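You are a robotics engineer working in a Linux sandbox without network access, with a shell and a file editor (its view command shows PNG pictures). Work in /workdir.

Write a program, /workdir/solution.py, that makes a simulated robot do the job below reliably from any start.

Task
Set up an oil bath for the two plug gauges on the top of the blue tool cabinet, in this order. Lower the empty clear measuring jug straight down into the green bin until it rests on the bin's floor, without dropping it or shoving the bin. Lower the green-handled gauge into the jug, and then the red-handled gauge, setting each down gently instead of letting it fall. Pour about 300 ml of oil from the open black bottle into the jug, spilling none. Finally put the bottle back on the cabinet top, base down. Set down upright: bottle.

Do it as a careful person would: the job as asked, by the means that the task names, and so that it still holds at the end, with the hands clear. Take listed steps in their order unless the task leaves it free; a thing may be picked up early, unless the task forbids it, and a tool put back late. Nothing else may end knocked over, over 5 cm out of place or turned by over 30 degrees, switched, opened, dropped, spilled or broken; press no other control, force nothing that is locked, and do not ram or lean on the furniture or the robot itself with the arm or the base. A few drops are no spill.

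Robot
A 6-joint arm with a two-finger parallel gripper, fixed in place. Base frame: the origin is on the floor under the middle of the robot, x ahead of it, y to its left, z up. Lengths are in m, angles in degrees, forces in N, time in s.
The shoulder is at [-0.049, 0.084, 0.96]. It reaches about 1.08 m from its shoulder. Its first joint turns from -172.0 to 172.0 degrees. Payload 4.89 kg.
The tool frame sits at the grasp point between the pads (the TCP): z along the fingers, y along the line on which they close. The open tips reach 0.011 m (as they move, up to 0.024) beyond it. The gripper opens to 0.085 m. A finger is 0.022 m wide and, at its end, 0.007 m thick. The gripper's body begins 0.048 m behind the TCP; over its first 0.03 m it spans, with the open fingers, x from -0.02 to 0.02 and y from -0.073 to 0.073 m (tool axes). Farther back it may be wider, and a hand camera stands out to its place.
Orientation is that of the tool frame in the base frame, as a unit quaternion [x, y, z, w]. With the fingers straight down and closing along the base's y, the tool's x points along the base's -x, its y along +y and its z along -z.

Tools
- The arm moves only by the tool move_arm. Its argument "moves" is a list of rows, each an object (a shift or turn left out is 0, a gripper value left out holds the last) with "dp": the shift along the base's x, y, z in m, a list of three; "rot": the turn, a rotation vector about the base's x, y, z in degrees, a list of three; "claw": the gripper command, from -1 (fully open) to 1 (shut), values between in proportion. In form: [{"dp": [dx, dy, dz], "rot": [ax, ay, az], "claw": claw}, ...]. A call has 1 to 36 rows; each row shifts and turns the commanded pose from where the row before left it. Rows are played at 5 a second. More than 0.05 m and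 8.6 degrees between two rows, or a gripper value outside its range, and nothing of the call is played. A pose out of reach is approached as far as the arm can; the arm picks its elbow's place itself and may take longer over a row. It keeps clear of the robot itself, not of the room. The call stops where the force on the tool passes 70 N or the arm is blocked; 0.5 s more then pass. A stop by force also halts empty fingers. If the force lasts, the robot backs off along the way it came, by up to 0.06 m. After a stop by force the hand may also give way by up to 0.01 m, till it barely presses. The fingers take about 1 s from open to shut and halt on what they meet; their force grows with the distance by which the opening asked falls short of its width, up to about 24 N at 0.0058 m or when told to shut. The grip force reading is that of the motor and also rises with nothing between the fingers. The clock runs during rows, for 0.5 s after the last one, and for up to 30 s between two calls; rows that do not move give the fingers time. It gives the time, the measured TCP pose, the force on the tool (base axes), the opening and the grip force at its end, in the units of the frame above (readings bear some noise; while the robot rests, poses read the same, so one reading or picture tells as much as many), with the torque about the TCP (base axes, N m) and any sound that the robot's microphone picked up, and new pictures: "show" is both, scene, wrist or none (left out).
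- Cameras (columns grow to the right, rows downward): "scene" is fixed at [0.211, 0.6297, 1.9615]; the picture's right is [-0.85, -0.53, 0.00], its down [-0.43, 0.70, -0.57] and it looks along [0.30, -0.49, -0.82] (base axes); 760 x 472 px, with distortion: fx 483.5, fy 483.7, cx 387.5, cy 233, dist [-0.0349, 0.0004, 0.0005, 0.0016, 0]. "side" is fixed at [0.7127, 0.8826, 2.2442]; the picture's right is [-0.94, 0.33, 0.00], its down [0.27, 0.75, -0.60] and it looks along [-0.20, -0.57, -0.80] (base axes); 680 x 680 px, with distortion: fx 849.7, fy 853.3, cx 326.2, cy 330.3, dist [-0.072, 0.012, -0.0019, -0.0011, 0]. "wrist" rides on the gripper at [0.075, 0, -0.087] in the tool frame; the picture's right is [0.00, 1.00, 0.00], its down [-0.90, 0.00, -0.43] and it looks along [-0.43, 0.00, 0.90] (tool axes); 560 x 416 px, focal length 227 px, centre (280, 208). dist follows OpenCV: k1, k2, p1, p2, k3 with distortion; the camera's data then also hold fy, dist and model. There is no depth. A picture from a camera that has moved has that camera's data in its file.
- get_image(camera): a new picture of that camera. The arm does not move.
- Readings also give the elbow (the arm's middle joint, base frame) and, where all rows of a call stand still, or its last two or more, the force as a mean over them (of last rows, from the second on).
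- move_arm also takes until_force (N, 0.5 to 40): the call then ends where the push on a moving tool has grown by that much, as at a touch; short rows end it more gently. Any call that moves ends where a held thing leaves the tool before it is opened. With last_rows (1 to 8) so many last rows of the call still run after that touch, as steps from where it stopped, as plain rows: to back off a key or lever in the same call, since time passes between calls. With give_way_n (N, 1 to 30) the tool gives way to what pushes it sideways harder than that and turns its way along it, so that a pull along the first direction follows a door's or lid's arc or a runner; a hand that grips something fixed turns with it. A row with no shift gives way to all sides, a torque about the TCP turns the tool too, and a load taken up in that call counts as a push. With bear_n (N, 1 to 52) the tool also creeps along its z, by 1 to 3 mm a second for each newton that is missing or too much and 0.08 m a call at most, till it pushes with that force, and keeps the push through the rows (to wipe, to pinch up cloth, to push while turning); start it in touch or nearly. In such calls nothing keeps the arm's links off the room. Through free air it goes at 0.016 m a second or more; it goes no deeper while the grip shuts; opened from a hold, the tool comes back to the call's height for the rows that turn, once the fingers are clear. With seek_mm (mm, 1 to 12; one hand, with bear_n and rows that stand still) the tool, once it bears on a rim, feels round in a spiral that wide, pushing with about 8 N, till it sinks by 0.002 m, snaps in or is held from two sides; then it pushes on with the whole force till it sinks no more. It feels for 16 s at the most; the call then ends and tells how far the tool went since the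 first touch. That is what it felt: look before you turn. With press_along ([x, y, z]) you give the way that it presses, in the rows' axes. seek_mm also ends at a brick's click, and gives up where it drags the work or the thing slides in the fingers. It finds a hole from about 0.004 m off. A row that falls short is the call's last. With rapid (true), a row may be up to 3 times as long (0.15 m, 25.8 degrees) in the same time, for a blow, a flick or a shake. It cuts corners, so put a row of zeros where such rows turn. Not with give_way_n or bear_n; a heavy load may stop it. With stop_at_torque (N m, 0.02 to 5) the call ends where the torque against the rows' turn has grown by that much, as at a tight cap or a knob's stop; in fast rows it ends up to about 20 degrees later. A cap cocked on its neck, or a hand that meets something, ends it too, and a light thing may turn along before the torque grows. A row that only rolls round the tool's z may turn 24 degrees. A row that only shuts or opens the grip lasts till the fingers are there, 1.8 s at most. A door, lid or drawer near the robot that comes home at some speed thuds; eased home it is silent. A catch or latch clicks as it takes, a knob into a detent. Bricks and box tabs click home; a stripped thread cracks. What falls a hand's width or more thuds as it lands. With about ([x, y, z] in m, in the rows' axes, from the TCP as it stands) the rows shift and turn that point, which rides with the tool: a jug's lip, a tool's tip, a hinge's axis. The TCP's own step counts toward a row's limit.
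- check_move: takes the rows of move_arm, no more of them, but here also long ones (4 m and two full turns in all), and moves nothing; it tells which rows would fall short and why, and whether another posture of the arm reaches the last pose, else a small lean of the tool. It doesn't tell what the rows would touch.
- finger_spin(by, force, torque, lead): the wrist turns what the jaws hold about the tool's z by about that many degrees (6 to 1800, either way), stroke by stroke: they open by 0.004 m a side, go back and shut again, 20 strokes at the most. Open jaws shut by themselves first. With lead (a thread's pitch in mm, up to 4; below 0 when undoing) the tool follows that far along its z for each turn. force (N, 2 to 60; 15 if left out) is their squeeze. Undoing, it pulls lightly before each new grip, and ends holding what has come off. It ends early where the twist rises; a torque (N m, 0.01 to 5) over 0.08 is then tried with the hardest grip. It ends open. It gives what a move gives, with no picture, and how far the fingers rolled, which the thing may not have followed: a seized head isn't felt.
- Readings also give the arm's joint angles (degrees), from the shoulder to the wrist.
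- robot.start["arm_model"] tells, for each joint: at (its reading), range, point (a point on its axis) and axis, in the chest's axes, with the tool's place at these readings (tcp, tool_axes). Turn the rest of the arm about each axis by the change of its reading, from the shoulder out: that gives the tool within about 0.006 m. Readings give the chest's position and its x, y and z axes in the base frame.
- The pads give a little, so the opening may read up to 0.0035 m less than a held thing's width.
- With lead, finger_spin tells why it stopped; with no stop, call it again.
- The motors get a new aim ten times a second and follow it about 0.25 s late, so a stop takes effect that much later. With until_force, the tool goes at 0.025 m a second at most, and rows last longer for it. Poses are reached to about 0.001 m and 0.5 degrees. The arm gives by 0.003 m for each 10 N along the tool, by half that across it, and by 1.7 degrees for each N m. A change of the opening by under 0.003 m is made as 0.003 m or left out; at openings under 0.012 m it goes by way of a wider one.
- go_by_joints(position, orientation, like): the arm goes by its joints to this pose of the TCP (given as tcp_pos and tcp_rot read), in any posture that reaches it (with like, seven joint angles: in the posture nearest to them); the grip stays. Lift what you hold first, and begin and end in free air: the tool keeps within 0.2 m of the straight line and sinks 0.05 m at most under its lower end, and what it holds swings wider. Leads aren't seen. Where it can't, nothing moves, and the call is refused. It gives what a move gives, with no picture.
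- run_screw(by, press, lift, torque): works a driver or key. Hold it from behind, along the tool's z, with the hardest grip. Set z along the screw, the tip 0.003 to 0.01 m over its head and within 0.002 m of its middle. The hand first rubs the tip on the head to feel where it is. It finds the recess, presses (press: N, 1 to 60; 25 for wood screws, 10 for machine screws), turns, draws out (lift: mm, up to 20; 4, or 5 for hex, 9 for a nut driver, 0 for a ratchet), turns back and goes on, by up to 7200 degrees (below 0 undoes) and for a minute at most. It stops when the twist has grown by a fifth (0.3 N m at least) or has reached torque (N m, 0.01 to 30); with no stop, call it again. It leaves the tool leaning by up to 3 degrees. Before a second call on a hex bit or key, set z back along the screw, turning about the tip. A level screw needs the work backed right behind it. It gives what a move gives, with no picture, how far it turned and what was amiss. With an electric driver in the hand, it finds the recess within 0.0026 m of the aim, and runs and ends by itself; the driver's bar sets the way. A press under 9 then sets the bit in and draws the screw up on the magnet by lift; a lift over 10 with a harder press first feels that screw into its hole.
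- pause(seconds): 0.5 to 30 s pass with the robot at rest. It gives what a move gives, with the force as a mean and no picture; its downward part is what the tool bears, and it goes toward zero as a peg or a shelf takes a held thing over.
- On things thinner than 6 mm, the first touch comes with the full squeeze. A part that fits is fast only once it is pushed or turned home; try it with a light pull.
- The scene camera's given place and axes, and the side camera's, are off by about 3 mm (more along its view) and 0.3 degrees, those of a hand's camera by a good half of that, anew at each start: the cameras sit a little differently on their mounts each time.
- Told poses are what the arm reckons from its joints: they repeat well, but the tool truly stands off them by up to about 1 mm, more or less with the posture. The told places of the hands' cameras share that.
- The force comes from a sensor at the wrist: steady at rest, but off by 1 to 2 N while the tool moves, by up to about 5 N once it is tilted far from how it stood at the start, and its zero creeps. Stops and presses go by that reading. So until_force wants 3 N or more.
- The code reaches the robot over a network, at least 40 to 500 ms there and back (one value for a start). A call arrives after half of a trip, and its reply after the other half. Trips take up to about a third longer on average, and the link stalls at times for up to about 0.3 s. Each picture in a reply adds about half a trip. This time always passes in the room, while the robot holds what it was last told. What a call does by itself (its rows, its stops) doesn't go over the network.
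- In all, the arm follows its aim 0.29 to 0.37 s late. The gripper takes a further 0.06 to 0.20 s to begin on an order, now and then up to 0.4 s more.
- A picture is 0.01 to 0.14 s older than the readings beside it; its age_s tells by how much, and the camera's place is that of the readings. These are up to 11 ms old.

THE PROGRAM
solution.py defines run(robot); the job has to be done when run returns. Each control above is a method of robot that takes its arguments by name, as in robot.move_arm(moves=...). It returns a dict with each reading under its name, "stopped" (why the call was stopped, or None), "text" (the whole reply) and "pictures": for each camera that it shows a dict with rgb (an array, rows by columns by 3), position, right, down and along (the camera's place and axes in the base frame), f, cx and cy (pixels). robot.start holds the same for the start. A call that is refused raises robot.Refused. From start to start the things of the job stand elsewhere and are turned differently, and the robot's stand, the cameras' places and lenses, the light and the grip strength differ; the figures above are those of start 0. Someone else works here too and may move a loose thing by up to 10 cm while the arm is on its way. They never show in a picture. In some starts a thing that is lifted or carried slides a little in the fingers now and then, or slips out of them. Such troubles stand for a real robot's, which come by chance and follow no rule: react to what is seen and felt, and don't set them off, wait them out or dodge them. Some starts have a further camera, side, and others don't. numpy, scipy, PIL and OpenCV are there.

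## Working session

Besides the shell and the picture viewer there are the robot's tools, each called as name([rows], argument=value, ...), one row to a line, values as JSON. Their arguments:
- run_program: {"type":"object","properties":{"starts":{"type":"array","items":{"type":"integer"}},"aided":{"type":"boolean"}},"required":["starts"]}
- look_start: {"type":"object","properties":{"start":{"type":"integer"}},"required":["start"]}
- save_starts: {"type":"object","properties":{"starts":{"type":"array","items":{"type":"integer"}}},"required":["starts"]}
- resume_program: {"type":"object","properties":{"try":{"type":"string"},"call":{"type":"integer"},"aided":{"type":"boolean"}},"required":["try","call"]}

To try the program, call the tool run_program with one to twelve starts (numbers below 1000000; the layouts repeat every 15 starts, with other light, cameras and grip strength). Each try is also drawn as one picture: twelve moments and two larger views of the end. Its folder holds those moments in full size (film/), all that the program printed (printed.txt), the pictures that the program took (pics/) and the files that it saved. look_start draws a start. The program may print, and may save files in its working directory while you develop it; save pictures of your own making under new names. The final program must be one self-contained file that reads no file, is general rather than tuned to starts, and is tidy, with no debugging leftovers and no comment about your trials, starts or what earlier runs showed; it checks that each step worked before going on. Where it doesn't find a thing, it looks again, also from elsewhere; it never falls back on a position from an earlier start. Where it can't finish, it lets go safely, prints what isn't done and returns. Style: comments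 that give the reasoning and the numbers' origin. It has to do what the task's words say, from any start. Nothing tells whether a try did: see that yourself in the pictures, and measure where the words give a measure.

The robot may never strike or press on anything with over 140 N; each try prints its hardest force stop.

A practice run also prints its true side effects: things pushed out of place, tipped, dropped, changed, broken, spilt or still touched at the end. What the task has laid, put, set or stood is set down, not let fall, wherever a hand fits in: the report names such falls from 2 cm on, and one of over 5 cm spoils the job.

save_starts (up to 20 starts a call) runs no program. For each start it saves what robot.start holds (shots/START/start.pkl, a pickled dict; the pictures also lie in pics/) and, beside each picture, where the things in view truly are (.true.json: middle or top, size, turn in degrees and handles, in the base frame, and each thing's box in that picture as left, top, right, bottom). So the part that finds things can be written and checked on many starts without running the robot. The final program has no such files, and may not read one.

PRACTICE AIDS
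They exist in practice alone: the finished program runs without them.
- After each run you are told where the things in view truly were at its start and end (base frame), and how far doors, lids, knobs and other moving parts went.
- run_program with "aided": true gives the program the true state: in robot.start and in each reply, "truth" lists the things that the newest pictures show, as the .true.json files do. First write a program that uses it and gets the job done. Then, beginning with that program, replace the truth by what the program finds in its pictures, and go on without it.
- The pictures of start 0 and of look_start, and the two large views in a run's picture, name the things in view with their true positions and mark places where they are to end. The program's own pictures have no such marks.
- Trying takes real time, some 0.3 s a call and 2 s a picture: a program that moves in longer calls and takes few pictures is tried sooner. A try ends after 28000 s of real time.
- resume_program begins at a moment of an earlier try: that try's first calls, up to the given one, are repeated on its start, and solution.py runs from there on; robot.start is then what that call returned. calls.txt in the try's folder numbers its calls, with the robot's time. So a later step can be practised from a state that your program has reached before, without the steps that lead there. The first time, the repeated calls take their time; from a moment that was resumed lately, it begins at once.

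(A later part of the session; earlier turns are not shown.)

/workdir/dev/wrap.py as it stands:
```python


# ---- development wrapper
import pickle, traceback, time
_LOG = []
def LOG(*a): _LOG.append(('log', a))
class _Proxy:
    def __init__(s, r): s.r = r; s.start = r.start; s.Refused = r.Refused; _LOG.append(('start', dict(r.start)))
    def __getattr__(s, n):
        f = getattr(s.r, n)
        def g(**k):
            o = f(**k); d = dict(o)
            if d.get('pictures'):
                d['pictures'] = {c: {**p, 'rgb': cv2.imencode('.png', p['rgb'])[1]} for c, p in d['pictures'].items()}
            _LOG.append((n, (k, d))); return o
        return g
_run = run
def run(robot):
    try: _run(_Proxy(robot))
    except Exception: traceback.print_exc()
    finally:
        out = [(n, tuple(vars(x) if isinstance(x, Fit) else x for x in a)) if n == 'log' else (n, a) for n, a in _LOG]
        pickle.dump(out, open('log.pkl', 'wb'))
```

```bash
cd /workdir; ls; wc -l src/*.py; cat src/10_head.py; cat dev/build.sh
```

```text
dev
pics
runs
shots
solution.py
src
start0
  103 src/10_head.py
  396 src/20_vision.py
  321 src/30_arm.py
  524 src/40_job.py
 1344 total
"""Set up an oil bath: jug into the bin, two gauges into the jug, 300 ml of oil, bottle back.

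Things are found by fitting their outlines to the pictures, and looked at again just before the
hand gets to them.  Each move is tried on a sphere model of the arm first, each set-down ends at
a felt touch, and the oil is weighed out with the wrist's force sensor.

Units are m, degrees, N and s.  A "pose" is a 4 by 4 matrix in the base frame; a thing's own
origin is the middle of its underside.
"""
from dataclasses import dataclass, field

import cv2
import numpy as np
from scipy.spatial.transform import Rotation

# Sizes of the furniture and the things, measured in calibrated pictures of them.
TOP = 0.96                     # the mat on the cabinet, above the floor
MAT = (0.218, 0.328)           # its half depth and half width, inside the blue lip
WALL = 0.235                   # from the mat's middle to the wall behind it
SHELF = 0.435                  # from the mat's middle to the shelving on its right
BIN = (0.1175, 0.075, 0.125)   # half length, half width, height; its x points to the low front
FLOOR = 0.004                  # thickness of the bin's floor, and of the jug's
JUG_R, JUG_H = 0.0585, 0.145   # the jug's rim; its x points to the handle
JUG_FOOT_R, SPOUT_R, HANDLE_R = 0.047, 0.073, 0.101
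JUG_FLOOR_R, JUG_SLOPE = 0.045, 0.085  # inside: radius of the floor, and its growth with height
GAUGE_H, GAUGE_R = 0.097, 0.0091  # the six-sided handle: between its flats and its corners
PLUG_H, PLUG_R = 0.029, 0.0174
BOTTLE_H, NECK_R = 0.213, 0.016  # its x lies along the wide side
# Cross sections of the bottle: height, half width, half thickness, power of the superellipse.
BOTTLE = [(0.004, 0.0575, 0.028, 5.0), (0.147, 0.059, 0.0288, 4.5), (0.155, 0.0565, 0.0285, 4.3),
          (0.163, 0.0535, 0.0252, 3.9), (0.173, 0.0435, 0.0222, 3.2), (0.183, 0.0345, 0.0235, 2.5),
          (0.190, 0.0236, 0.0216, 2.8), (0.197, 0.018, 0.018, 2.0), (BOTTLE_H, NECK_R, NECK_R, 2.0)]

UP, LEVEL = np.eye(3)[2], np.eye(3)[:2]


class Trouble(Exception):
    """A step cannot be finished."""


# ---------------------------------------------------------------- geometry

def unit(yaw):
    """Level unit vector, or an array of them."""
    yaw = np.radians(yaw)
    return np.stack([np.cos(yaw), np.sin(yaw), np.zeros_like(yaw)], -1)


def bearing(v):
    return np.degrees(np.arctan2(v[..., 1], v[..., 0]))


def wrap(angle):
    return (angle + 180) % 360 - 180


def upright(position, yaw):
    pose = np.eye(4)
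    pose[:3] = np.array([unit(yaw), unit(yaw + 90), UP, position]).T
    return pose


def origin(pose):
    return pose[..., :3, 3]


def yaw_of(pose):
    return bearing(pose[:3, 0])


def place(pose, local):
    """Points given in a pose's own frame, in the base frame."""
    return np.asarray(local, float) @ pose[:3, :3].T + origin(pose)


def local_to(pose, points):
    return (np.asarray(points, float) - origin(pose)) @ pose[:3, :3]


def shifted(pose, shift):
    pose = pose.copy()
    pose[:3, 3] += shift
    return pose


def turned(pose, axis, angle, pivot):
    turn = np.eye(4)
    turn[:3, :3] = Rotation.from_rotvec(np.radians(angle) * axis).as_matrix()
    return shifted(turn @ shifted(pose, -pivot), pivot)


def apart(a, b):
    """Level distance between two poses."""
    return float(np.hypot(*(origin(a) - origin(b))[:2]))


def ring(a, b, z, count=24, power=2.0):
    """A level superellipse, anticlockwise: an ellipse at power 2, boxier above."""
    t = np.arange(count) * 2 * np.pi / count
    c, s = np.cos(t), np.sin(t)
    return np.stack([a * np.sign(c) * abs(c) ** (2 / power),
                     b * np.sign(s) * abs(s) ** (2 / power), np.full(count, z)], 1)

cd /workdir; cat src/*.py dev/wrap.py "$@" > solution.py; python -c "import ast;ast.parse(open('solution.py').read())"
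```

```bash
cd /workdir; cat src/20_vision.py
```

```text
# ---------------------------------------------------------------- pictures

class View:
    """One picture with its camera.  `blocking` are convex bodies that hide what lies behind."""

    def __init__(self, picture, blocking=()):
        self.eye = np.array(picture['position'], float)
        self.axes = np.array([picture[k] for k in ('right', 'down', 'along')], float)
        self.f = np.array([picture['f'], picture.get('fy', picture['f'])], np.float32)
        self.centre = np.array([picture['cx'], picture['cy']], np.float32) - 0.5
        self.dist = [float(k) for k in picture.get('dist', ())]
        rgb = picture['rgb'].astype(np.float32)
        # Walls, floor and mat are grey, so the median pixel's tint is the colour cast.
        tints = ((rgb + 5) / (rgb.mean(2, keepdims=True) + 5))[::4, ::4].reshape(-1, 3)
        r, g, b = cv2.split(rgb / np.median(tints, 0))
        colours = {'green': g - np.maximum(r, b), 'red': r - 2 * np.maximum(g, b) + np.minimum(g, b),
                   'blue': b - r, 'wood': np.minimum(r - g, g - b)}
        self.maps = {name: np.maximum(values, 0) for name, values in colours.items()}
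        # The logarithm makes dark-on-dark edges count; the offset keeps the grain down.
        self.maps['light'] = np.log((r + g + b) / 3 + 15)
        self.maps['peak'] = np.log(np.maximum(np.maximum(r, g), b) + 15)
        self.blurred = {}
        self.open = np.ones(r.shape, np.float32)
        for body in blocking:
            self.hide(body)

    def hide(self, body):
        body = body[(body - self.eye) @ self.axes[2] > 0.01]
        if len(body) > 2:
            hull = cv2.convexHull(self.project(body).clip(-3000, 3000).astype(np.int32))
            cv2.fillConvexPoly(self.open, hull, 0)

    def project(self, points):
        c = (points - self.eye).astype(np.float32) @ self.axes.T.astype(np.float32)
        xy = c[..., :2] / np.maximum(c[..., 2:], 0.005)
        if self.dist:
            k1, k2, p1, p2, k3 = self.dist
            xy = xy.clip(-1.3, 1.3)  # the lens polynomial folds back far outside the picture
            x, y = xy[..., 0], xy[..., 1]
            rr = x * x + y * y
            gain = 1 + rr * (k1 + rr * (k2 + rr * k3))
            xy = np.stack([x * gain + 2 * p1 * x * y + p2 * (rr + 2 * x * x),
                           y * gain + 2 * p2 * x * y + p1 * (rr + 2 * y * y)], -1)
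        return xy * self.f + self.centre

    def pixels_per_m(self, point):
        return float(self.f[0]) / max((point - self.eye) @ self.axes[2], 0.05)

    def sample(self, name, blur, pixels):
        if (name, blur) not in self.blurred:
            self.blurred[name, blur] = cv2.GaussianBlur(self.maps[name], (0, 0), blur)
        return cv2.remap(self.blurred[name, blur], pixels, None, cv2.INTER_LINEAR,
                         borderMode=cv2.BORDER_REPLICATE)

    def shows(self, pixels):
        return cv2.remap(self.open, pixels, None, cv2.INTER_NEAREST)


def trace(view, corners, count, closed=True):
    """Evenly spread points on a line through corners, and its normals in the picture.

    The normals point outward where the line runs anticlockwise as the camera sees it.
    """
    if closed:
        corners = np.vstack([corners, corners[:1]])
    steps = np.diff(view.project(corners), axis=0)
    lengths = np.hypot(*steps.T) + 1e-6
    ends = np.cumsum(lengths)
    at = (np.arange(count) + 0.5) / count * ends[-1]
    i = np.searchsorted(ends, at)
    part = ((ends[i] - at) / lengths[i])[:, None]
    normals = steps[i, ::-1] / lengths[i, None] * (-1, 1)
    return corners[i] * part + corners[i + 1] * (1 - part), normals.astype(np.float32)


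def loop(view, points):
    """Like trace, for a closed line whose points are given."""
    pixels = view.project(points)
    steps = np.roll(pixels, -1, 0) - np.roll(pixels, 1, 0)
    return points, steps[:, ::-1] * np.float32((-1, 1)) / (np.hypot(*steps.T)[:, None] + 1e-6)


def silhouette(view, body, count):
    order = cv2.convexHull(view.project(body), clockwise=True, returnPoints=False)[:, 0]
    return trace(view, body[order], count)


# A model gives a thing's lines in a view as (points, normals, map, kind, contrast), where kind
# is "inside" (the map is higher within), "ridge" (a thin bright line) or "black".  contrast is the
# step in that map that counts as half a match.

def cabinet_lines(view, pose):
    a, b = MAT
    corners = [(a, b, 0.005), (a, -b, 0.005), (-a, -b, 0.005), (-a, b, 0.005)]
    return [(*trace(view, place(pose, corners), 160), 'blue', 'inside', 15)]


def bin_lines(view, pose):
    a, b, h = BIN
    # The walls lean out by 4 mm.  The front one is cut down to 0.075 between two posts.
    body = [(x * (a - d), y * (b - d), z) for x in (1, -1) for y in (1, -1)
            for z, d in ((0.0, 0.004), (h, 0.0))]
    notch = [(a, y * (b - 0.012), z) for y, z in ((-1, h), (-1, 0.075), (1, 0.075), (1, h))]
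    points, normals = silhouette(view, place(pose, body), 120)
    p = local_to(pose, points)
    gap = (p[:, 0] > a - 0.001) & (abs(p[:, 1]) < b - 0.012) & (p[:, 2] > h - 0.001)
    lines = [(points[~gap], normals[~gap], 'green', 'inside', 15)]
    if gap.any():
        cut, across = trace(view, place(pose, notch), int(gap.sum()), closed=False)
        outward = np.sign(across[len(across) // 2] @ normals[gap][0])
        lines.append((cut, across * outward, 'green', 'inside', 15))
    rim = [(x * (a - 0.0015), y * (b - 0.0015), h) for x, y in ((1, 1), (-1, 1), (-1, -1), (1, -1))]
    return lines + [(*trace(view, place(pose, rim), 60, closed=False), 'light', 'ridge', 0.06)]


def jug_rim():
    """The rim is round but for the spout, which rises out of it over 45 degrees either side."""
    t = np.arange(0.0, 360.0, 3.0)
    spout = np.interp(abs(t - 180), (0, 5, 10, 20, 30, 45), (1, 0.9, 0.68, 0.3, 0.09, 0))
    return unit(t) * (JUG_R + (SPOUT_R - JUG_R) * spout)[:, None] + JUG_H * UP


JUG_RIM, JUG_FOOT = jug_rim(), ring(JUG_FOOT_R, JUG_FOOT_R, 0.003, 48)
JUG_HANDLE = np.array([(0.062, -0.0105, 0.13), (0.096, -0.0105, 0.125),
                       (0.096, 0.0105, 0.125), (0.062, 0.0105, 0.13)])


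def jug_lines(view, pose):
    return [(*loop(view, place(pose, JUG_RIM)), 'light', 'ridge', 0.06),
            (*loop(view, place(pose, JUG_FOOT)), 'light', 'inside', 0.1),
            (*trace(view, place(pose, JUG_HANDLE), 24, closed=False), 'light', 'inside', 0.1)]


BOTTLE_RINGS = [ring(a, b, z, 32, power) for z, a, b, power in BOTTLE]
# The bottle has a waist at the shoulder and at the neck; these three pieces are each convex.
BOTTLE_PIECES = [np.vstack(rings) for rings in (BOTTLE_RINGS[:5], BOTTLE_RINGS[4:8], BOTTLE_RINGS[7:])]


def bottle_lines(view, pose):
    pieces = [place(pose, piece) for piece in BOTTLE_PIECES]
    hulls = [cv2.convexHull(view.project(piece)) for piece in pieces]
    lines = []
    for i, count in enumerate((90, 40, 30)):
        points, normals = silhouette(view, pieces[i], count)
        # The dark mouth shows against the body; other edges only where no piece lies behind.
        free = local_to(pose, points)[:, 2] > BOTTLE_H - 0.001
        for j, pixel in enumerate((view.project(points) + 2 * normals).tolist()):
            free[j] |= all(cv2.pointPolygonTest(hull, pixel, False) < 0 for hull in hulls)
        lines.append((points[free], normals[free], 'peak', 'black', 0.12))
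    return lines


GAUGE_HANDLE = np.vstack([ring(r, r, z, 12) for r, z in
                          ((GAUGE_R, PLUG_H), (GAUGE_R, GAUGE_H - 0.003), (GAUGE_R - 0.003, GAUGE_H))])
PLUG_TOP = ring(PLUG_R, PLUG_R, PLUG_H)


def gauge_model(colour):
    """The coloured handle on its bright steel plug."""
    def lines(view, pose):
        return [(*silhouette(view, place(pose, GAUGE_HANDLE), 48), colour, 'inside', 20),
                (*loop(view, place(pose, PLUG_TOP)), 'light', 'inside', 0.3)]
    return lines


STAMP_KNOB = np.vstack([ring(0.015 * np.cos(t), 0.015 * np.cos(t), 0.063 + 0.015 * np.sin(t), 10)
                        for t in np.linspace(-1.3, 1.3, 6)])


def stamp_lines(view, pose):
    """The wooden knob of the rubber stamp, the only tall piece of the clutter."""
    return [(*silhouette(view, place(pose, STAMP_KNOB), 24), 'wood', 'inside', 10)]


def finger_lines(view, pose):
    """The light edges of the two open fingers, in the tool's frame."""
    return [(*silhouette(view, place(pose, [(0.011, side * y, z) for y in (0.0441, 0.0492)
                                            for z in (-0.0271, 0.007)]), 40), 'light', 'inside', 0.2)
            for side in (1, -1)]


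def oil_lines(view, pose, depth):
    """The far edge of the oil's surface, the part of it that shows through the jug's mouth."""
    radius = JUG_FLOOR_R + depth * JUG_SLOPE
    points, normals = loop(view, place(pose, ring(radius, radius, FLOOR + depth, 96)))
    far = (points - origin(pose))[:, :2] @ (origin(pose) - view.eye)[:2] > 0
    return [(points[far], normals[far], 'wood', 'inside', 4)]


def match(model, views, pose, shifts, step):
    """How well the views show the model at pose + each of shifts: (summed match, points seen).

    A point's match lies between -1 and 1.  `step`, the spacing of the shifts, sets how far from
    a line the picture is sampled.
    """
    total, seen = np.zeros(len(shifts)), np.zeros(len(shifts))
    for view in views:
        step_px = step * view.pixels_per_m(place(pose, (0, 0, 0.1)))
        blur = max(0.7, round(0.6 * step_px) / 2)
        for points, normals, name, kind, contrast in model(view, pose):
            if not len(points):
                continue
            reach = normals * np.float32(max(1.7 if kind == 'ridge' else 1.3, 0.7 * step_px))
            pixels = view.project(points + shifts[:, None])
            inner, outer = (view.sample(name, blur, p) for p in (pixels - reach, pixels + reach))
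            rise = inner - outer
            if kind != 'inside':
                crest = view.sample(name, blur, pixels) - (inner + outer) / 2
                if kind == 'ridge':
                    rise = np.maximum(crest - abs(rise) / 4, 0)
                else:
                    # Black and glossy: its edge may be darker or brighter than what lies behind,
                    # but it is even along its length, and within it is dark.
                    lengthways = reach[:, ::-1] * np.float32((1, -1))
                    uneven = view.sample(name, blur, pixels + lengthways) - view.sample(name, blur, pixels - lengthways)
                    within = view.sample(name, blur, pixels - 2 * reach)
                    rise = (np.maximum(abs(rise), 2 * crest) - abs(uneven)) * ((4.9 - within) / 0.4).clip(0, 1)
            shown = view.shows(pixels)
            total += (shown * rise / (abs(rise) + contrast)).sum(1)
            seen += shown.sum(1)
    return total, seen


@dataclass(order=True)
class Fit:
    total: float
    seen: float
    pose: np.ndarray = field(compare=False)
    quality: float = field(compare=False, default=0.0)


def grid(step, count, directions):
    """Shifts on a square grid, count of them along each of the directions."""
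    k = (np.arange(count) - (count - 1) / 2) * step
    return np.stack(np.meshgrid(*[k] * len(directions)), -1).reshape(-1, len(directions)) @ directions


def best_near(model, views, pose, angles, step, count, directions=LEVEL):
    """The best fit among some turns about the vertical and a grid of shifts."""
    shifts, fits = grid(step, count, directions), []
    for angle in angles:
        trial = turned(pose, UP, angle, origin(pose))
        total, seen = match(model, views, trial, shifts, step)
        i = int(total.argmax())
        fits.append(Fit(total[i], seen[i], shifted(trial, shifts[i])))
    return max(fits)


def refine(model, views, pose, step, turn, directions=LEVEL):
    """Climb to the best fit with ever finer steps.  Its quality is the mean match."""
    while True:
        for _ in range(4):
            fit = best_near(model, views, pose, (0, -turn, turn) if turn else (0,), step, 5, directions)
            change, pose = abs(fit.pose - pose), fit.pose
            if change[:3, :3].max() < 1e-6 and change.max() < 1.5 * step:
                break
        if step < 0.0006:
            # What is mostly hidden must not pass on the strength of a few points.
            in_one_view = sum(len(line[0]) for line in model(views[0], pose))
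            fit.quality = fit.total / max(fit.seen, 0.6 * in_one_view)
            return fit
        step, turn = step / 2, turn / 2


def fit_in_hand(model, view, tool, held):
    """Where a thing is now that was taken at `held`, and the quality of that fit.

    Between the pads it can only slide in their plane and turn about the line that joins them.  One
    view tells these apart poorly, so each 0.01 m of slide and each 10 degrees of turn have to buy
    a better match, by about as much as a change of background can feign.
    """
    plane, angle, shift = tool[:3, [0, 2]].T, 0.0, np.zeros(3)
    for step, count, turns in ((0.003, 13, np.arange(-27, 28, 3)), (0.001, 5, np.arange(-2, 3))):
        shifts, fits = shift + grid(step, count, plane), []
        for turn in angle + turns:
            total, seen = match(model, [view], turned(held, tool[:3, 1], turn, origin(tool)), shifts, step)
            quality = total / np.maximum(seen, 20)
            score = quality - 6 * np.linalg.norm(shifts, axis=1) - 0.004 * abs(turn)
            fits.append((score.max(), turn, score.argmax(), quality[score.argmax()]))
        _, angle, i, quality = max(fits)
        shift = shifts[i]
    return shifted(turned(held, tool[:3, 1], angle, origin(tool)), shift), quality


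CELL = 0.06


def search(kind, views, cells):
    """Best fit of an upright thing within the CELL-wide squares around the poses `cells`."""
    model, step = kind.model, kind.step
    rough = sorted((best_near(model, views, cell, kind.rough_yaws, step, int(np.ceil(CELL / step)))
                    for cell in cells), reverse=True)
    finer = sorted((best_near(model, views, fit.pose, kind.yaws, step / 2, 7) for fit in rough[:5]),
                   reverse=True)
    fits = [refine(model, views, fit.pose, step / 2, kind.turn) for fit in finer[:2]]
    if kind.turn:
        # The spout, or the bin's low front, is a small part of the outline and only tells once
        # the rest fits: so all yaws are tried once more.
        again = best_near(model, views, max(fits).pose, np.arange(0, 360, 4), 0.001, 3)
        fits.append(refine(model, views, again.pose, 0.001, 2))
        fits.append(refine(model, views, turned(fits[-1].pose, UP, 180, origin(again.pose)), step, 0))
    return max(fits)


def cells_near(pose, along, across):
    return [shifted(pose, pose[:3, :3] @ (x * CELL, y * CELL, 0))
            for x in range(-along, along + 1) for y in range(-across, across + 1)]


def find_cabinet(views):
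    """The dark mat inside its blue lip, sought in a map of the room at the height of the mat."""
    step, count = 0.008, 301
    k = (np.arange(count) - count // 2) * step
    plane = np.stack([*np.meshgrid(k, k), np.full((count, count), TOP + 0.005)], -1)
    blue, dark = np.zeros((2, count, count), np.float32)
    for view in views:
        pixels = view.project(plane)
        shown, light = view.shows(pixels), np.exp(view.sample('light', 1.0, pixels))
        is_blue = (view.sample('blue', 1.0, pixels) / light / 0.4).clip(0, 1)
        blue += shown * is_blue
        dark += shown * (1 - is_blue) * ((130 - light) / 40).clip(-1, 1)
    near = plane[count // 2 - 55:count // 2 + 56, count // 2 - 55:count // 2 + 56]
    found = []
    for yaw in range(0, 180, 3):
        edge = (abs(local_to(upright(TOP * UP, yaw), near))[..., :2] - MAT).max(-1)
        lip, border, mat = (edge > -0.004) & (edge < 0.016), (edge > -0.03) & (edge < -0.008), edge < 0
        score = (cv2.filter2D(blue, -1, lip / lip.sum() - border / border.sum())
                 + cv2.filter2D(dark, -1, mat / mat.sum()))
        row, column = np.unravel_index(score.argmax(), score.shape)
        found.append((score.max(), k[column], k[row], yaw))
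    _, x, y, yaw = max(found)
    # The cabinet faces the robot: its x is made to point away from it, to the wall.
    yaw += 0 if unit(yaw) @ (x, y, 0) > 0 else 180
    return refine(cabinet_lines, views, upright((x, y, TOP), yaw), step, 1.5)


def bare_mat(views, cabinet):
    """A test for level points: is the mat there seen to be free of flat clutter?"""
    step = 0.004
    xs, ys = np.arange(-MAT[0], MAT[0], step), np.arange(-MAT[1], MAT[1], step)
    plane = place(cabinet, np.stack(np.broadcast_arrays(xs[:, None], ys, 0.005), -1))
    clean = np.zeros(plane.shape[:2], bool)
    for view in views:
        pixels = view.project(plane)
        peak = view.sample('peak', 1.0, pixels)
        # The mat's mottling and the shadows are soft; clutter has sharp edges or colour.
        rough = abs(peak - cv2.blur(peak, (5, 5))) > 0.09
        coloured = peak - view.sample('light', 1.0, pixels) > 0.2
        busy = (rough | coloured | (view.shows(pixels) == 0)).astype(np.uint8)
        clean |= cv2.dilate(busy, np.ones((7, 7), np.uint8)) == 0

    def test(points):
        index = np.round((local_to(cabinet, points)[:, :2] + MAT) / step).astype(int)
        return (index >= 3).all() and (index < np.array(clean.shape) - 3).all() and clean[tuple(index.T)].all()
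    return test


@dataclass
class Kind:
    """What is known of a thing beforehand."""
    model: object
    step: float        # spacing of the rough search, about the width of its finest line
    rough_yaws: tuple
    yaws: tuple
    least: float       # the least quality that counts as found
    solids: list       # boxes with round corners: middle x, half length, half width, radius, height
    shell: np.ndarray = None   # points on its surface, to keep clear of things when it is carried

    @property
    def turn(self):
        return 4.0 if len(self.yaws) > 1 else 0.0


def gauge_kind(colour):
    shell = np.vstack([ring(PLUG_R, PLUG_R, z, 8) for z in (0, PLUG_H, 0.06)])
    solids = [(0, 0, 0, PLUG_R, PLUG_H), (0, 0, 0, 0.0105, GAUGE_H)]
    return Kind(gauge_model(colour), 0.006, (0,), (0,), 0.28, solids, shell)


JUG_SHELL = np.vstack([ring(r, r, z, 16) for r, z in ((0.025, 0), (JUG_FOOT_R, 0), (0.053, 0.07))]
                      + [JUG_RIM[::6], JUG_HANDLE, (HANDLE_R, 0, 0.04)])
BOTTLE_SHELL = np.vstack([ring(0.0585, 0.029, z, 12, 5) for z in np.arange(0, 0.14, 0.025)]
                         + [points[::4] for points in BOTTLE_RINGS[1:]])
KINDS = {
    'bin': Kind(bin_lines, 0.012, range(0, 180, 15), range(0, 360, 10), 0.38, [(0, *BIN[:2], 0, BIN[2])]),
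    'jug': Kind(jug_lines, 0.004, (0, 180), range(0, 360, 10), 0.27,
                [(0, 0, 0, 0.06, JUG_H), ((HANDLE_R - SPOUT_R) / 2, 0.075, 0, 0.012, JUG_H)], JUG_SHELL),
    'bottle': Kind(bottle_lines, 0.006, range(0, 180, 20), range(0, 180, 10), 0.35,
                   [(0, 0.049, 0.019, 0.01, 0.168), (0, 0.02, 0, 0.024, 0.19), (0, 0, 0, 0.018, 0.222)],
                   BOTTLE_SHELL),
    'green': gauge_kind('green'),
    'red': gauge_kind('red'),
    'stamp': Kind(stamp_lines, 0.008, (0,), (0,), 0.35, [(0, 0, 0, 0.035, 0.03), (0, 0, 0, 0.016, 0.078)]),
}
```

```bash
cd /workdir; cat src/30_arm.py
```

```text
# ---------------------------------------------------------------- the arm in the room

def tool_poses(aims):
    """Poses of the tool for aims (x, y, z, heading, pitch).

    The fingers point to `heading`, `pitch` below level, and close along a level line.  The camera
    is on top, so that at pitch 90 it is on the side that `heading` points to.
    """
    aims = np.asarray(aims, float)
    ahead, pitch = unit(aims[..., 3]), np.radians(aims[..., 4:])
    x, z = ahead * np.sin(pitch) + UP * np.cos(pitch), ahead * np.cos(pitch) - UP * np.sin(pitch)
    poses = np.zeros(aims.shape[:-1] + (4, 4))
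    poses[..., :3, :] = np.stack([x, np.cross(z, x), z, aims[..., :3]], -1)
    poses[..., 3, 3] = 1
    return poses


def aim_of(pose):
    heading = bearing(pose[:3, 1]) + 90
    pitch = np.degrees(np.arctan2(-pose[2, 2], pose[:3, 2] @ unit(heading)))
    return np.array([*origin(pose), heading, pitch])


def raised(aim, height):
    return aim + (0, 0, height, 0, 0)


def backed(aim, distance):
    """The aim drawn back along the fingers."""
    return aim - (*(distance * tool_poses(aim)[:3, 2]), 0, 0)


def along(aims, step=0.02, turn=5.0):
    """The path through aims, cut into short pieces."""
    path = [aims[0]]
    for a, b in zip(aims, aims[1:]):
        count = np.ceil(max(np.linalg.norm((b - a)[:3]) / step, np.hypot(*(b - a)[3:]) / turn, 1))
        path.extend(np.linspace(a, b, int(count) + 1)[1:])


def rows_through(poses):
    return [{'dp': (origin(b) - origin(a)).tolist(),
             'rot': Rotation.from_matrix(b[:3, :3] @ a[:3, :3].T).as_rotvec(degrees=True).tolist()}
            for a, b in zip(poses, poses[1:])]


def hand_spheres(opening):
    """The hand as spheres (x, y, z, r) in the tool's frame, after the maker's sizes."""
    h = opening / 2
    fingers = [(h + 0.005, 0.016 - 0.15 * opening, 0.012), (h + 0.008, -0.012, 0.014),
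               (min(h + 0.02, 0.054), -0.036, 0.019), (0.05, -0.066, 0.022)]
    body = [(0, -0.075, 0.03), (0, -0.11, 0.042), (-0.035, -0.1, 0.026), (0.052, -0.112, 0.02),
            (0.081, -0.098, 0.022), (0, -0.15, 0.045), (0, -0.195, 0.05)]
    return np.array([(0, side * y, z, r) for y, z, r in fingers for side in (1, -1)]
                    + [(x, 0, z, r) for x, z, r in body])


def hand_bodies(opening):
    """Convex bodies round those parts of the hand that its own camera sees."""
    h, tip = opening / 2, 0.026 - 0.15 * opening
    pad = [(h - 0.001, tip), (h + 0.012, tip), (h - 0.001, -0.03), (h + 0.03, -0.03)]
    links = [(h, -0.02), (h + 0.035, -0.02), (0.0, -0.07), (0.075, -0.07)]
    bodies = [[(x, side * y, z) for x in (-half, half) for y, z in outline]
              for half, outline in ((0.013, pad), (0.021, links)) for side in (1, -1)]
    return bodies + [np.vstack([ring(0.022, 0.035, -0.046, 12, 5), ring(0.039, 0.039, -0.075, 12)])]


def distance_to(solid, points):
    middle, length, width, radius, height = solid
    aside = np.hypot(np.maximum(abs(points[..., 0] - middle) - length, 0),
                     np.maximum(abs(points[..., 1]) - width, 0)) - radius
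    return np.hypot(np.maximum(aside, 0), np.maximum(points[..., 2] - height, 0))


class Room:
    """Where the cabinet and the things on it were last seen."""

    CLUTTER = 0.024  # height of the ink pad, the bottle's cap and the cabinet's lip

    def __init__(self, cabinet):
        self.cabinet, self.things = cabinet, {}

    def distance(self, points, ignoring=()):
        p = local_to(self.cabinet, points)
        nearest = np.minimum(WALL - p[..., 0], np.hypot(np.maximum(p[..., 1] + SHELF, 0),
                                                        np.maximum(-p[..., 0] - 0.26, 0)))
        if 'mat' not in ignoring:
            nearest = np.minimum(nearest, distance_to((0, *MAT, 0.015, self.CLUTTER), p))
        for name, pose in self.things.items():
            if name not in ignoring:
                p = local_to(pose, points)
                for solid in KINDS[name].solids:
                    nearest = np.minimum(nearest, distance_to(solid, p))
        return nearest


class Linkage:
    """The arm's joints in closed form, in the posture it starts in: elbow up, wrist down."""

    def __init__(self, start):
        model = start['arm_model']
        points, axes = np.array(model['point']), np.array(model['axis'])
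        self.shoulder = points[0] + start['chest position']
        self.upper = np.linalg.norm(np.cross(points[3] - points[1], axes[1]))
        self.fore = np.linalg.norm(np.cross(points[4] - points[3], axes[1]))
        self.aside = (points[5] - points[0]) @ axes[1]
        self.wrist = abs((points[6] - points[5]) @ axes[5])
        self.hand = (np.array(model['tcp']) - points[5]) @ axes[6]
        # 6 degrees short of each stop; the third of the seven listed joints doesn't move.
        self.limits = np.delete(model['range'], 2, 0) + (6, -6)

    def solve(self, poses):
        """For n poses: whether each is in reach, and the links as spheres (n, k, 4)."""
        x, z = poses[:, :3, 0], poses[:, :3, 2]
        centre = origin(poses) - self.hand * z - self.shoulder
        q1 = bearing(centre) - np.degrees(np.arcsin(
            (self.aside / np.hypot(centre[:, 0], centre[:, 1])).clip(0, 1)))
        ahead, left = unit(q1), unit(q1 + 90)
        fifth = np.cross(z, left)
        bent = np.linalg.norm(fifth, axis=1)  # near 0 the fourth and the sixth axis fall in line
        fifth /= np.maximum(bent, 1e-6)[:, None]
        wrist = centre - self.wrist * fifth - self.aside * left
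        span = np.linalg.norm(wrist, axis=1)

        def from_vertical(v):
            return np.degrees(np.arctan2((v * ahead).sum(1), v[:, 2]))

        def facing(side, a, b):
            return np.degrees(np.arccos(((a * a + b * b - side * side) / (2 * a * b)).clip(-1, 1)))

        q2 = from_vertical(wrist) - facing(self.fore, self.upper, span)
        q3 = 180 - facing(span, self.upper, self.fore)
        q4 = wrap(q2 + q3 - from_vertical(fifth)) + 90
        q6 = np.degrees(np.arctan2((np.cross(x, fifth) * z).sum(1), -(x * fifth).sum(1)))
        joints = np.stack([q1, q2, q3, q4, np.full_like(q1, 90), q6], 1)
        # Pointing across the forearm's end from this side, the hand meets the wrist.
        cramped = ((z * left).sum(1) < -0.86) & ((z * ahead).sum(1) > -0.2)
        in_reach = (((joints > self.limits[:, 0]) & (joints < self.limits[:, 1])).all(1)
                    & (q3 > 20) & (bent > 0.3) & ~cramped)
        elbow = self.upper * (ahead * np.sin(np.radians(q2))[:, None] + UP * np.cos(np.radians(q2))[:, None])
        offset = self.aside * left
        links = ([(0 * elbow, 0.08), (offset, 0.08)]
                 + [(offset + t * elbow, 0.06) for t in (0.2, 0.4, 0.6, 0.8, 1.0)]
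                 + [(elbow + t * (wrist - elbow), 0.055 - 0.012 * t) for t in np.linspace(0, 0.8, 6)]
                 + [(wrist - 0.01 * left, 0.055), (wrist + offset / 2, 0.05), (wrist + offset, 0.058),
                    (centre - self.wrist * fifth / 2, 0.05), (centre, 0.058)])
        return in_reach, np.stack([np.c_[p + self.shoulder, np.full(len(p), r)] for p, r in links], 1)

    INNER_LINKS = 13  # so many of the spheres, from the shoulder out, can be met by the hand


    """Something went otherwise than planned; the step may be begun anew."""


@dataclass
class Load:
    name: str
    grip: np.ndarray   # the thing's pose in the tool's frame
    width: float       # the opening that it was taken with


class Arm:
    """Moves the arm along paths that keep clear of the room, and knows what the hand holds."""

    OPEN = 0.085
    MARGIN = 0.03   # room wanted on the way; it covers the model's and the pictures' errors well
    TIGHT = 0.004   # the least room allowed, next to the thing being worked on

    def __init__(self, robot):
        self.robot, self.reading = robot, robot.start
        self.linkage = Linkage(robot.start)
        self.room = self.load = None
        self.camera_error = np.zeros(3)

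    @property
    def pose(self):
        pose = np.eye(4)
        pose[:3] = np.c_[Rotation.from_quat(self.reading['tcp_rot']).as_matrix(), self.reading['tcp_pos']]
        return pose

    @property
    def aim(self):
        return aim_of(self.pose)

    @property
    def opening(self):
        return self.reading['opening']

    def spheres(self, aims, opening, load):
        """In reach or not, the links' spheres, and those of the hand with its load."""
        poses, hand = tool_poses(aims), hand_spheres(opening)
        if load:
            shell = place(load.grip, KINDS[load.name].shell)
            hand = np.vstack([hand, np.c_[shell, np.zeros(len(shell))]])
        centres = hand[:, :3] @ poses[:, :3, :3].transpose(0, 2, 1) + origin(poses)[:, None]
        radii = np.broadcast_to(hand[:, 3:], centres.shape[:2] + (1,))
        return *self.linkage.solve(poses), np.concatenate([centres, radii], -1)

    def clearance(self, aims, opening, load=None, ignoring=()):
        """For each aim the room left to the things and to the arm itself; -1 if out of reach."""
        in_reach, links, hand = self.spheres(np.array(aims), opening, load)
        both = np.concatenate([links, hand], 1)
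        ignoring = (*ignoring, load.name) if load else ignoring
        room = (self.room.distance(both[..., :3], ignoring) - both[..., 3]).min(1)
        inner = links[:, None, :Linkage.INNER_LINKS]
        own = (np.linalg.norm(hand[:, :, None, :3] - inner[..., :3], axis=-1)
               - hand[:, :, None, 3] - inner[..., 3]).min((1, 2))
        return np.where(in_reach, np.minimum(room, own), -1.0)

    def headroom(self, aims):
        """How far hand and load are above the tallest thing, wherever that has been moved to."""
        hand = self.spheres(np.array(aims), self.opening, self.load)[2]
        tallest = JUG_H if self.load and self.load.name == 'bottle' else BOTTLE_H
        return (hand[..., 2] - hand[..., 3]).min(1) - TOP - tallest

    def route(self, goal, then=()):
        """The cheapest of a few ways to the goal: straight, over the top, or by the middle."""
        start, ways = self.aim, []
        end = np.array([*goal[:3], start[3] + wrap(goal[3] - start[3]), goal[4]])
        other_way_round = end - (0, 0, 0, np.copysign(360, end[3] - start[3]), 0)
        for end in (end, other_way_round):
            ways.append([start, end])
            for height in TOP + np.array([0.2, 0.28, 0.37]):
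                up, down = (raised(aim, max(height - aim[2], 0)) for aim in (start, end))
                ways += [[start, up, down, end]]
                for x, y in ((-0.04, 0.0), (-0.04, 0.2), (0.06, 0.1)):
                    hub = place(self.room.cabinet, (x, y, height - TOP))
                    ways += [[start, up, np.r_[hub, start[3:]], np.r_[hub, end[3:]], down, end],
                             [start, np.r_[hub, (start[3:] + end[3:]) / 2], end]]
        clear = []
        for way in ways:
            path = along(way)
            steps = np.diff(path, axis=0)
            cost = np.linalg.norm(steps * (1, 1, 1, 0.002, 0.002), axis=1).sum()
            room = self.clearance(path, self.opening, self.load)
            low = (self.MARGIN - self.headroom(path)).clip(0, 0.1)
            # Tight places cost extra, and so does sweeping low over the mat.
            cost += 4 * (self.MARGIN - room).clip(0).sum() + 40 * low[1:] @ np.hypot(*steps.T[:2])
            # Straight up is the way out of any tight place, so there it only has to be in reach.
            rising = np.cumprod(abs(path - start)[:, [0, 1, 3, 4]].max(1) < 1e-6) > 0
            if (room > np.where(rising, -1, self.TIGHT)).all():
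                clear.append((cost, way))
        for _, way in sorted(clear, key=lambda entry: entry[0])[:6]:
            # The robot's own check knows its shape better than the spheres do.
            onward = [aim + (0, 0, 0, way[-1][3] - goal[3], 0) for aim in then]
            rows = rows_through(tool_poses(along(way + onward, 0.2, 30)))
            if len(rows) <= 36 and 'every row is in reach' in self.robot.check_move(moves=rows)['text']:
                return way
        return None

    def call(self, control, **arguments):
        self.reading = control(**arguments)
        # Fingers that shut further than the pads can give have lost what they held.
        if self.load and self.opening < self.load.width - 0.007:
            name, self.load = self.load.name, None
            raise Again(f'the {NAMES[name]} slipped out of the fingers')
        return self.reading

    def follow(self, aims, step=0.035, turn=7.0, **options):
        """Go through aims, step and turn a row.  True if the move was stopped on the way."""
        start = self.aim
        start[3] = aims[0][3] + wrap(start[3] - aims[0][3])
        poses = list(tool_poses(along([start, *aims], step, turn)[1:]))
        while poses:
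            part, poses = [self.pose, *poses[:36]], poses[36:]
            if self.call(self.robot.move_arm, moves=rows_through(part), **options)['stopped']:
                return True
        return False

    def move(self, *aims, **options):
        """A move through free air."""
        stopped = self.follow(aims, **options)
        if stopped or np.linalg.norm(self.aim[:3] - aims[-1][:3]) > 0.01:
            raise Again(f"the arm didn't get to its aim ({self.reading['stopped'] or 'fell short'})")

    def way_to(self, goal):
        way = self.route(goal)
        if way is None:
            raise Again('no clear way was found')
        return way

    def travel(self, goal):
        self.move(*self.way_to(goal))

    def feel_to(self, aim, step=0.005):
        """A slow move that ends at a touch, 4 N being the least that the sensor tells safely."""
        return self.follow([aim], step, 2.0, until_force=4)

    def set_opening(self, width):
        claw = float(np.clip(1 - 2 * width / self.OPEN, -1, 1))
        self.call(self.robot.move_arm, moves=[{'claw': claw}, {}])

    def calibrate_camera(self):
        """The hand's camera sits up to 4 mm off its told place; the open fingers show how."""
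        view = View(self.robot.get_image(camera='wrist')['pictures']['wrist'])
        rough = best_near(finger_lines, [view], self.pose, (0,), 0.001, 13, np.eye(3))
        fit = refine(finger_lines, [view], rough.pose, 0.0005, 0, np.eye(3))
        LOG('camera', local_to(self.pose, origin(fit.pose)), fit.quality)
        if fit.quality > 0.4:
            self.camera_error = local_to(self.pose, origin(fit.pose))

    def wrist_view(self):
        picture = dict(self.robot.get_image(camera='wrist')['pictures']['wrist'])
        picture['position'] = picture['position'] - self.pose[:3, :3] @ self.camera_error
        return View(picture, [place(self.pose, body) for body in hand_bodies(self.opening)])

    def scene_view(self):
        _, links, hand = self.spheres(self.aim[None], self.opening, self.load)
        view = View(self.robot.get_image(camera='scene')['pictures']['scene'])
        disc = ring(1, 1, 0, 12) @ view.axes
        for *centre, radius in np.vstack([links[0], hand[0]]):
            view.hide(centre + (radius + 0.02) * disc)
        return view


NAMES = {'bin': 'green bin', 'jug': 'measuring jug', 'bottle': 'oil bottle', 'stamp': 'rubber stamp',
         'green': 'green gauge', 'red': 'red gauge'}
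```

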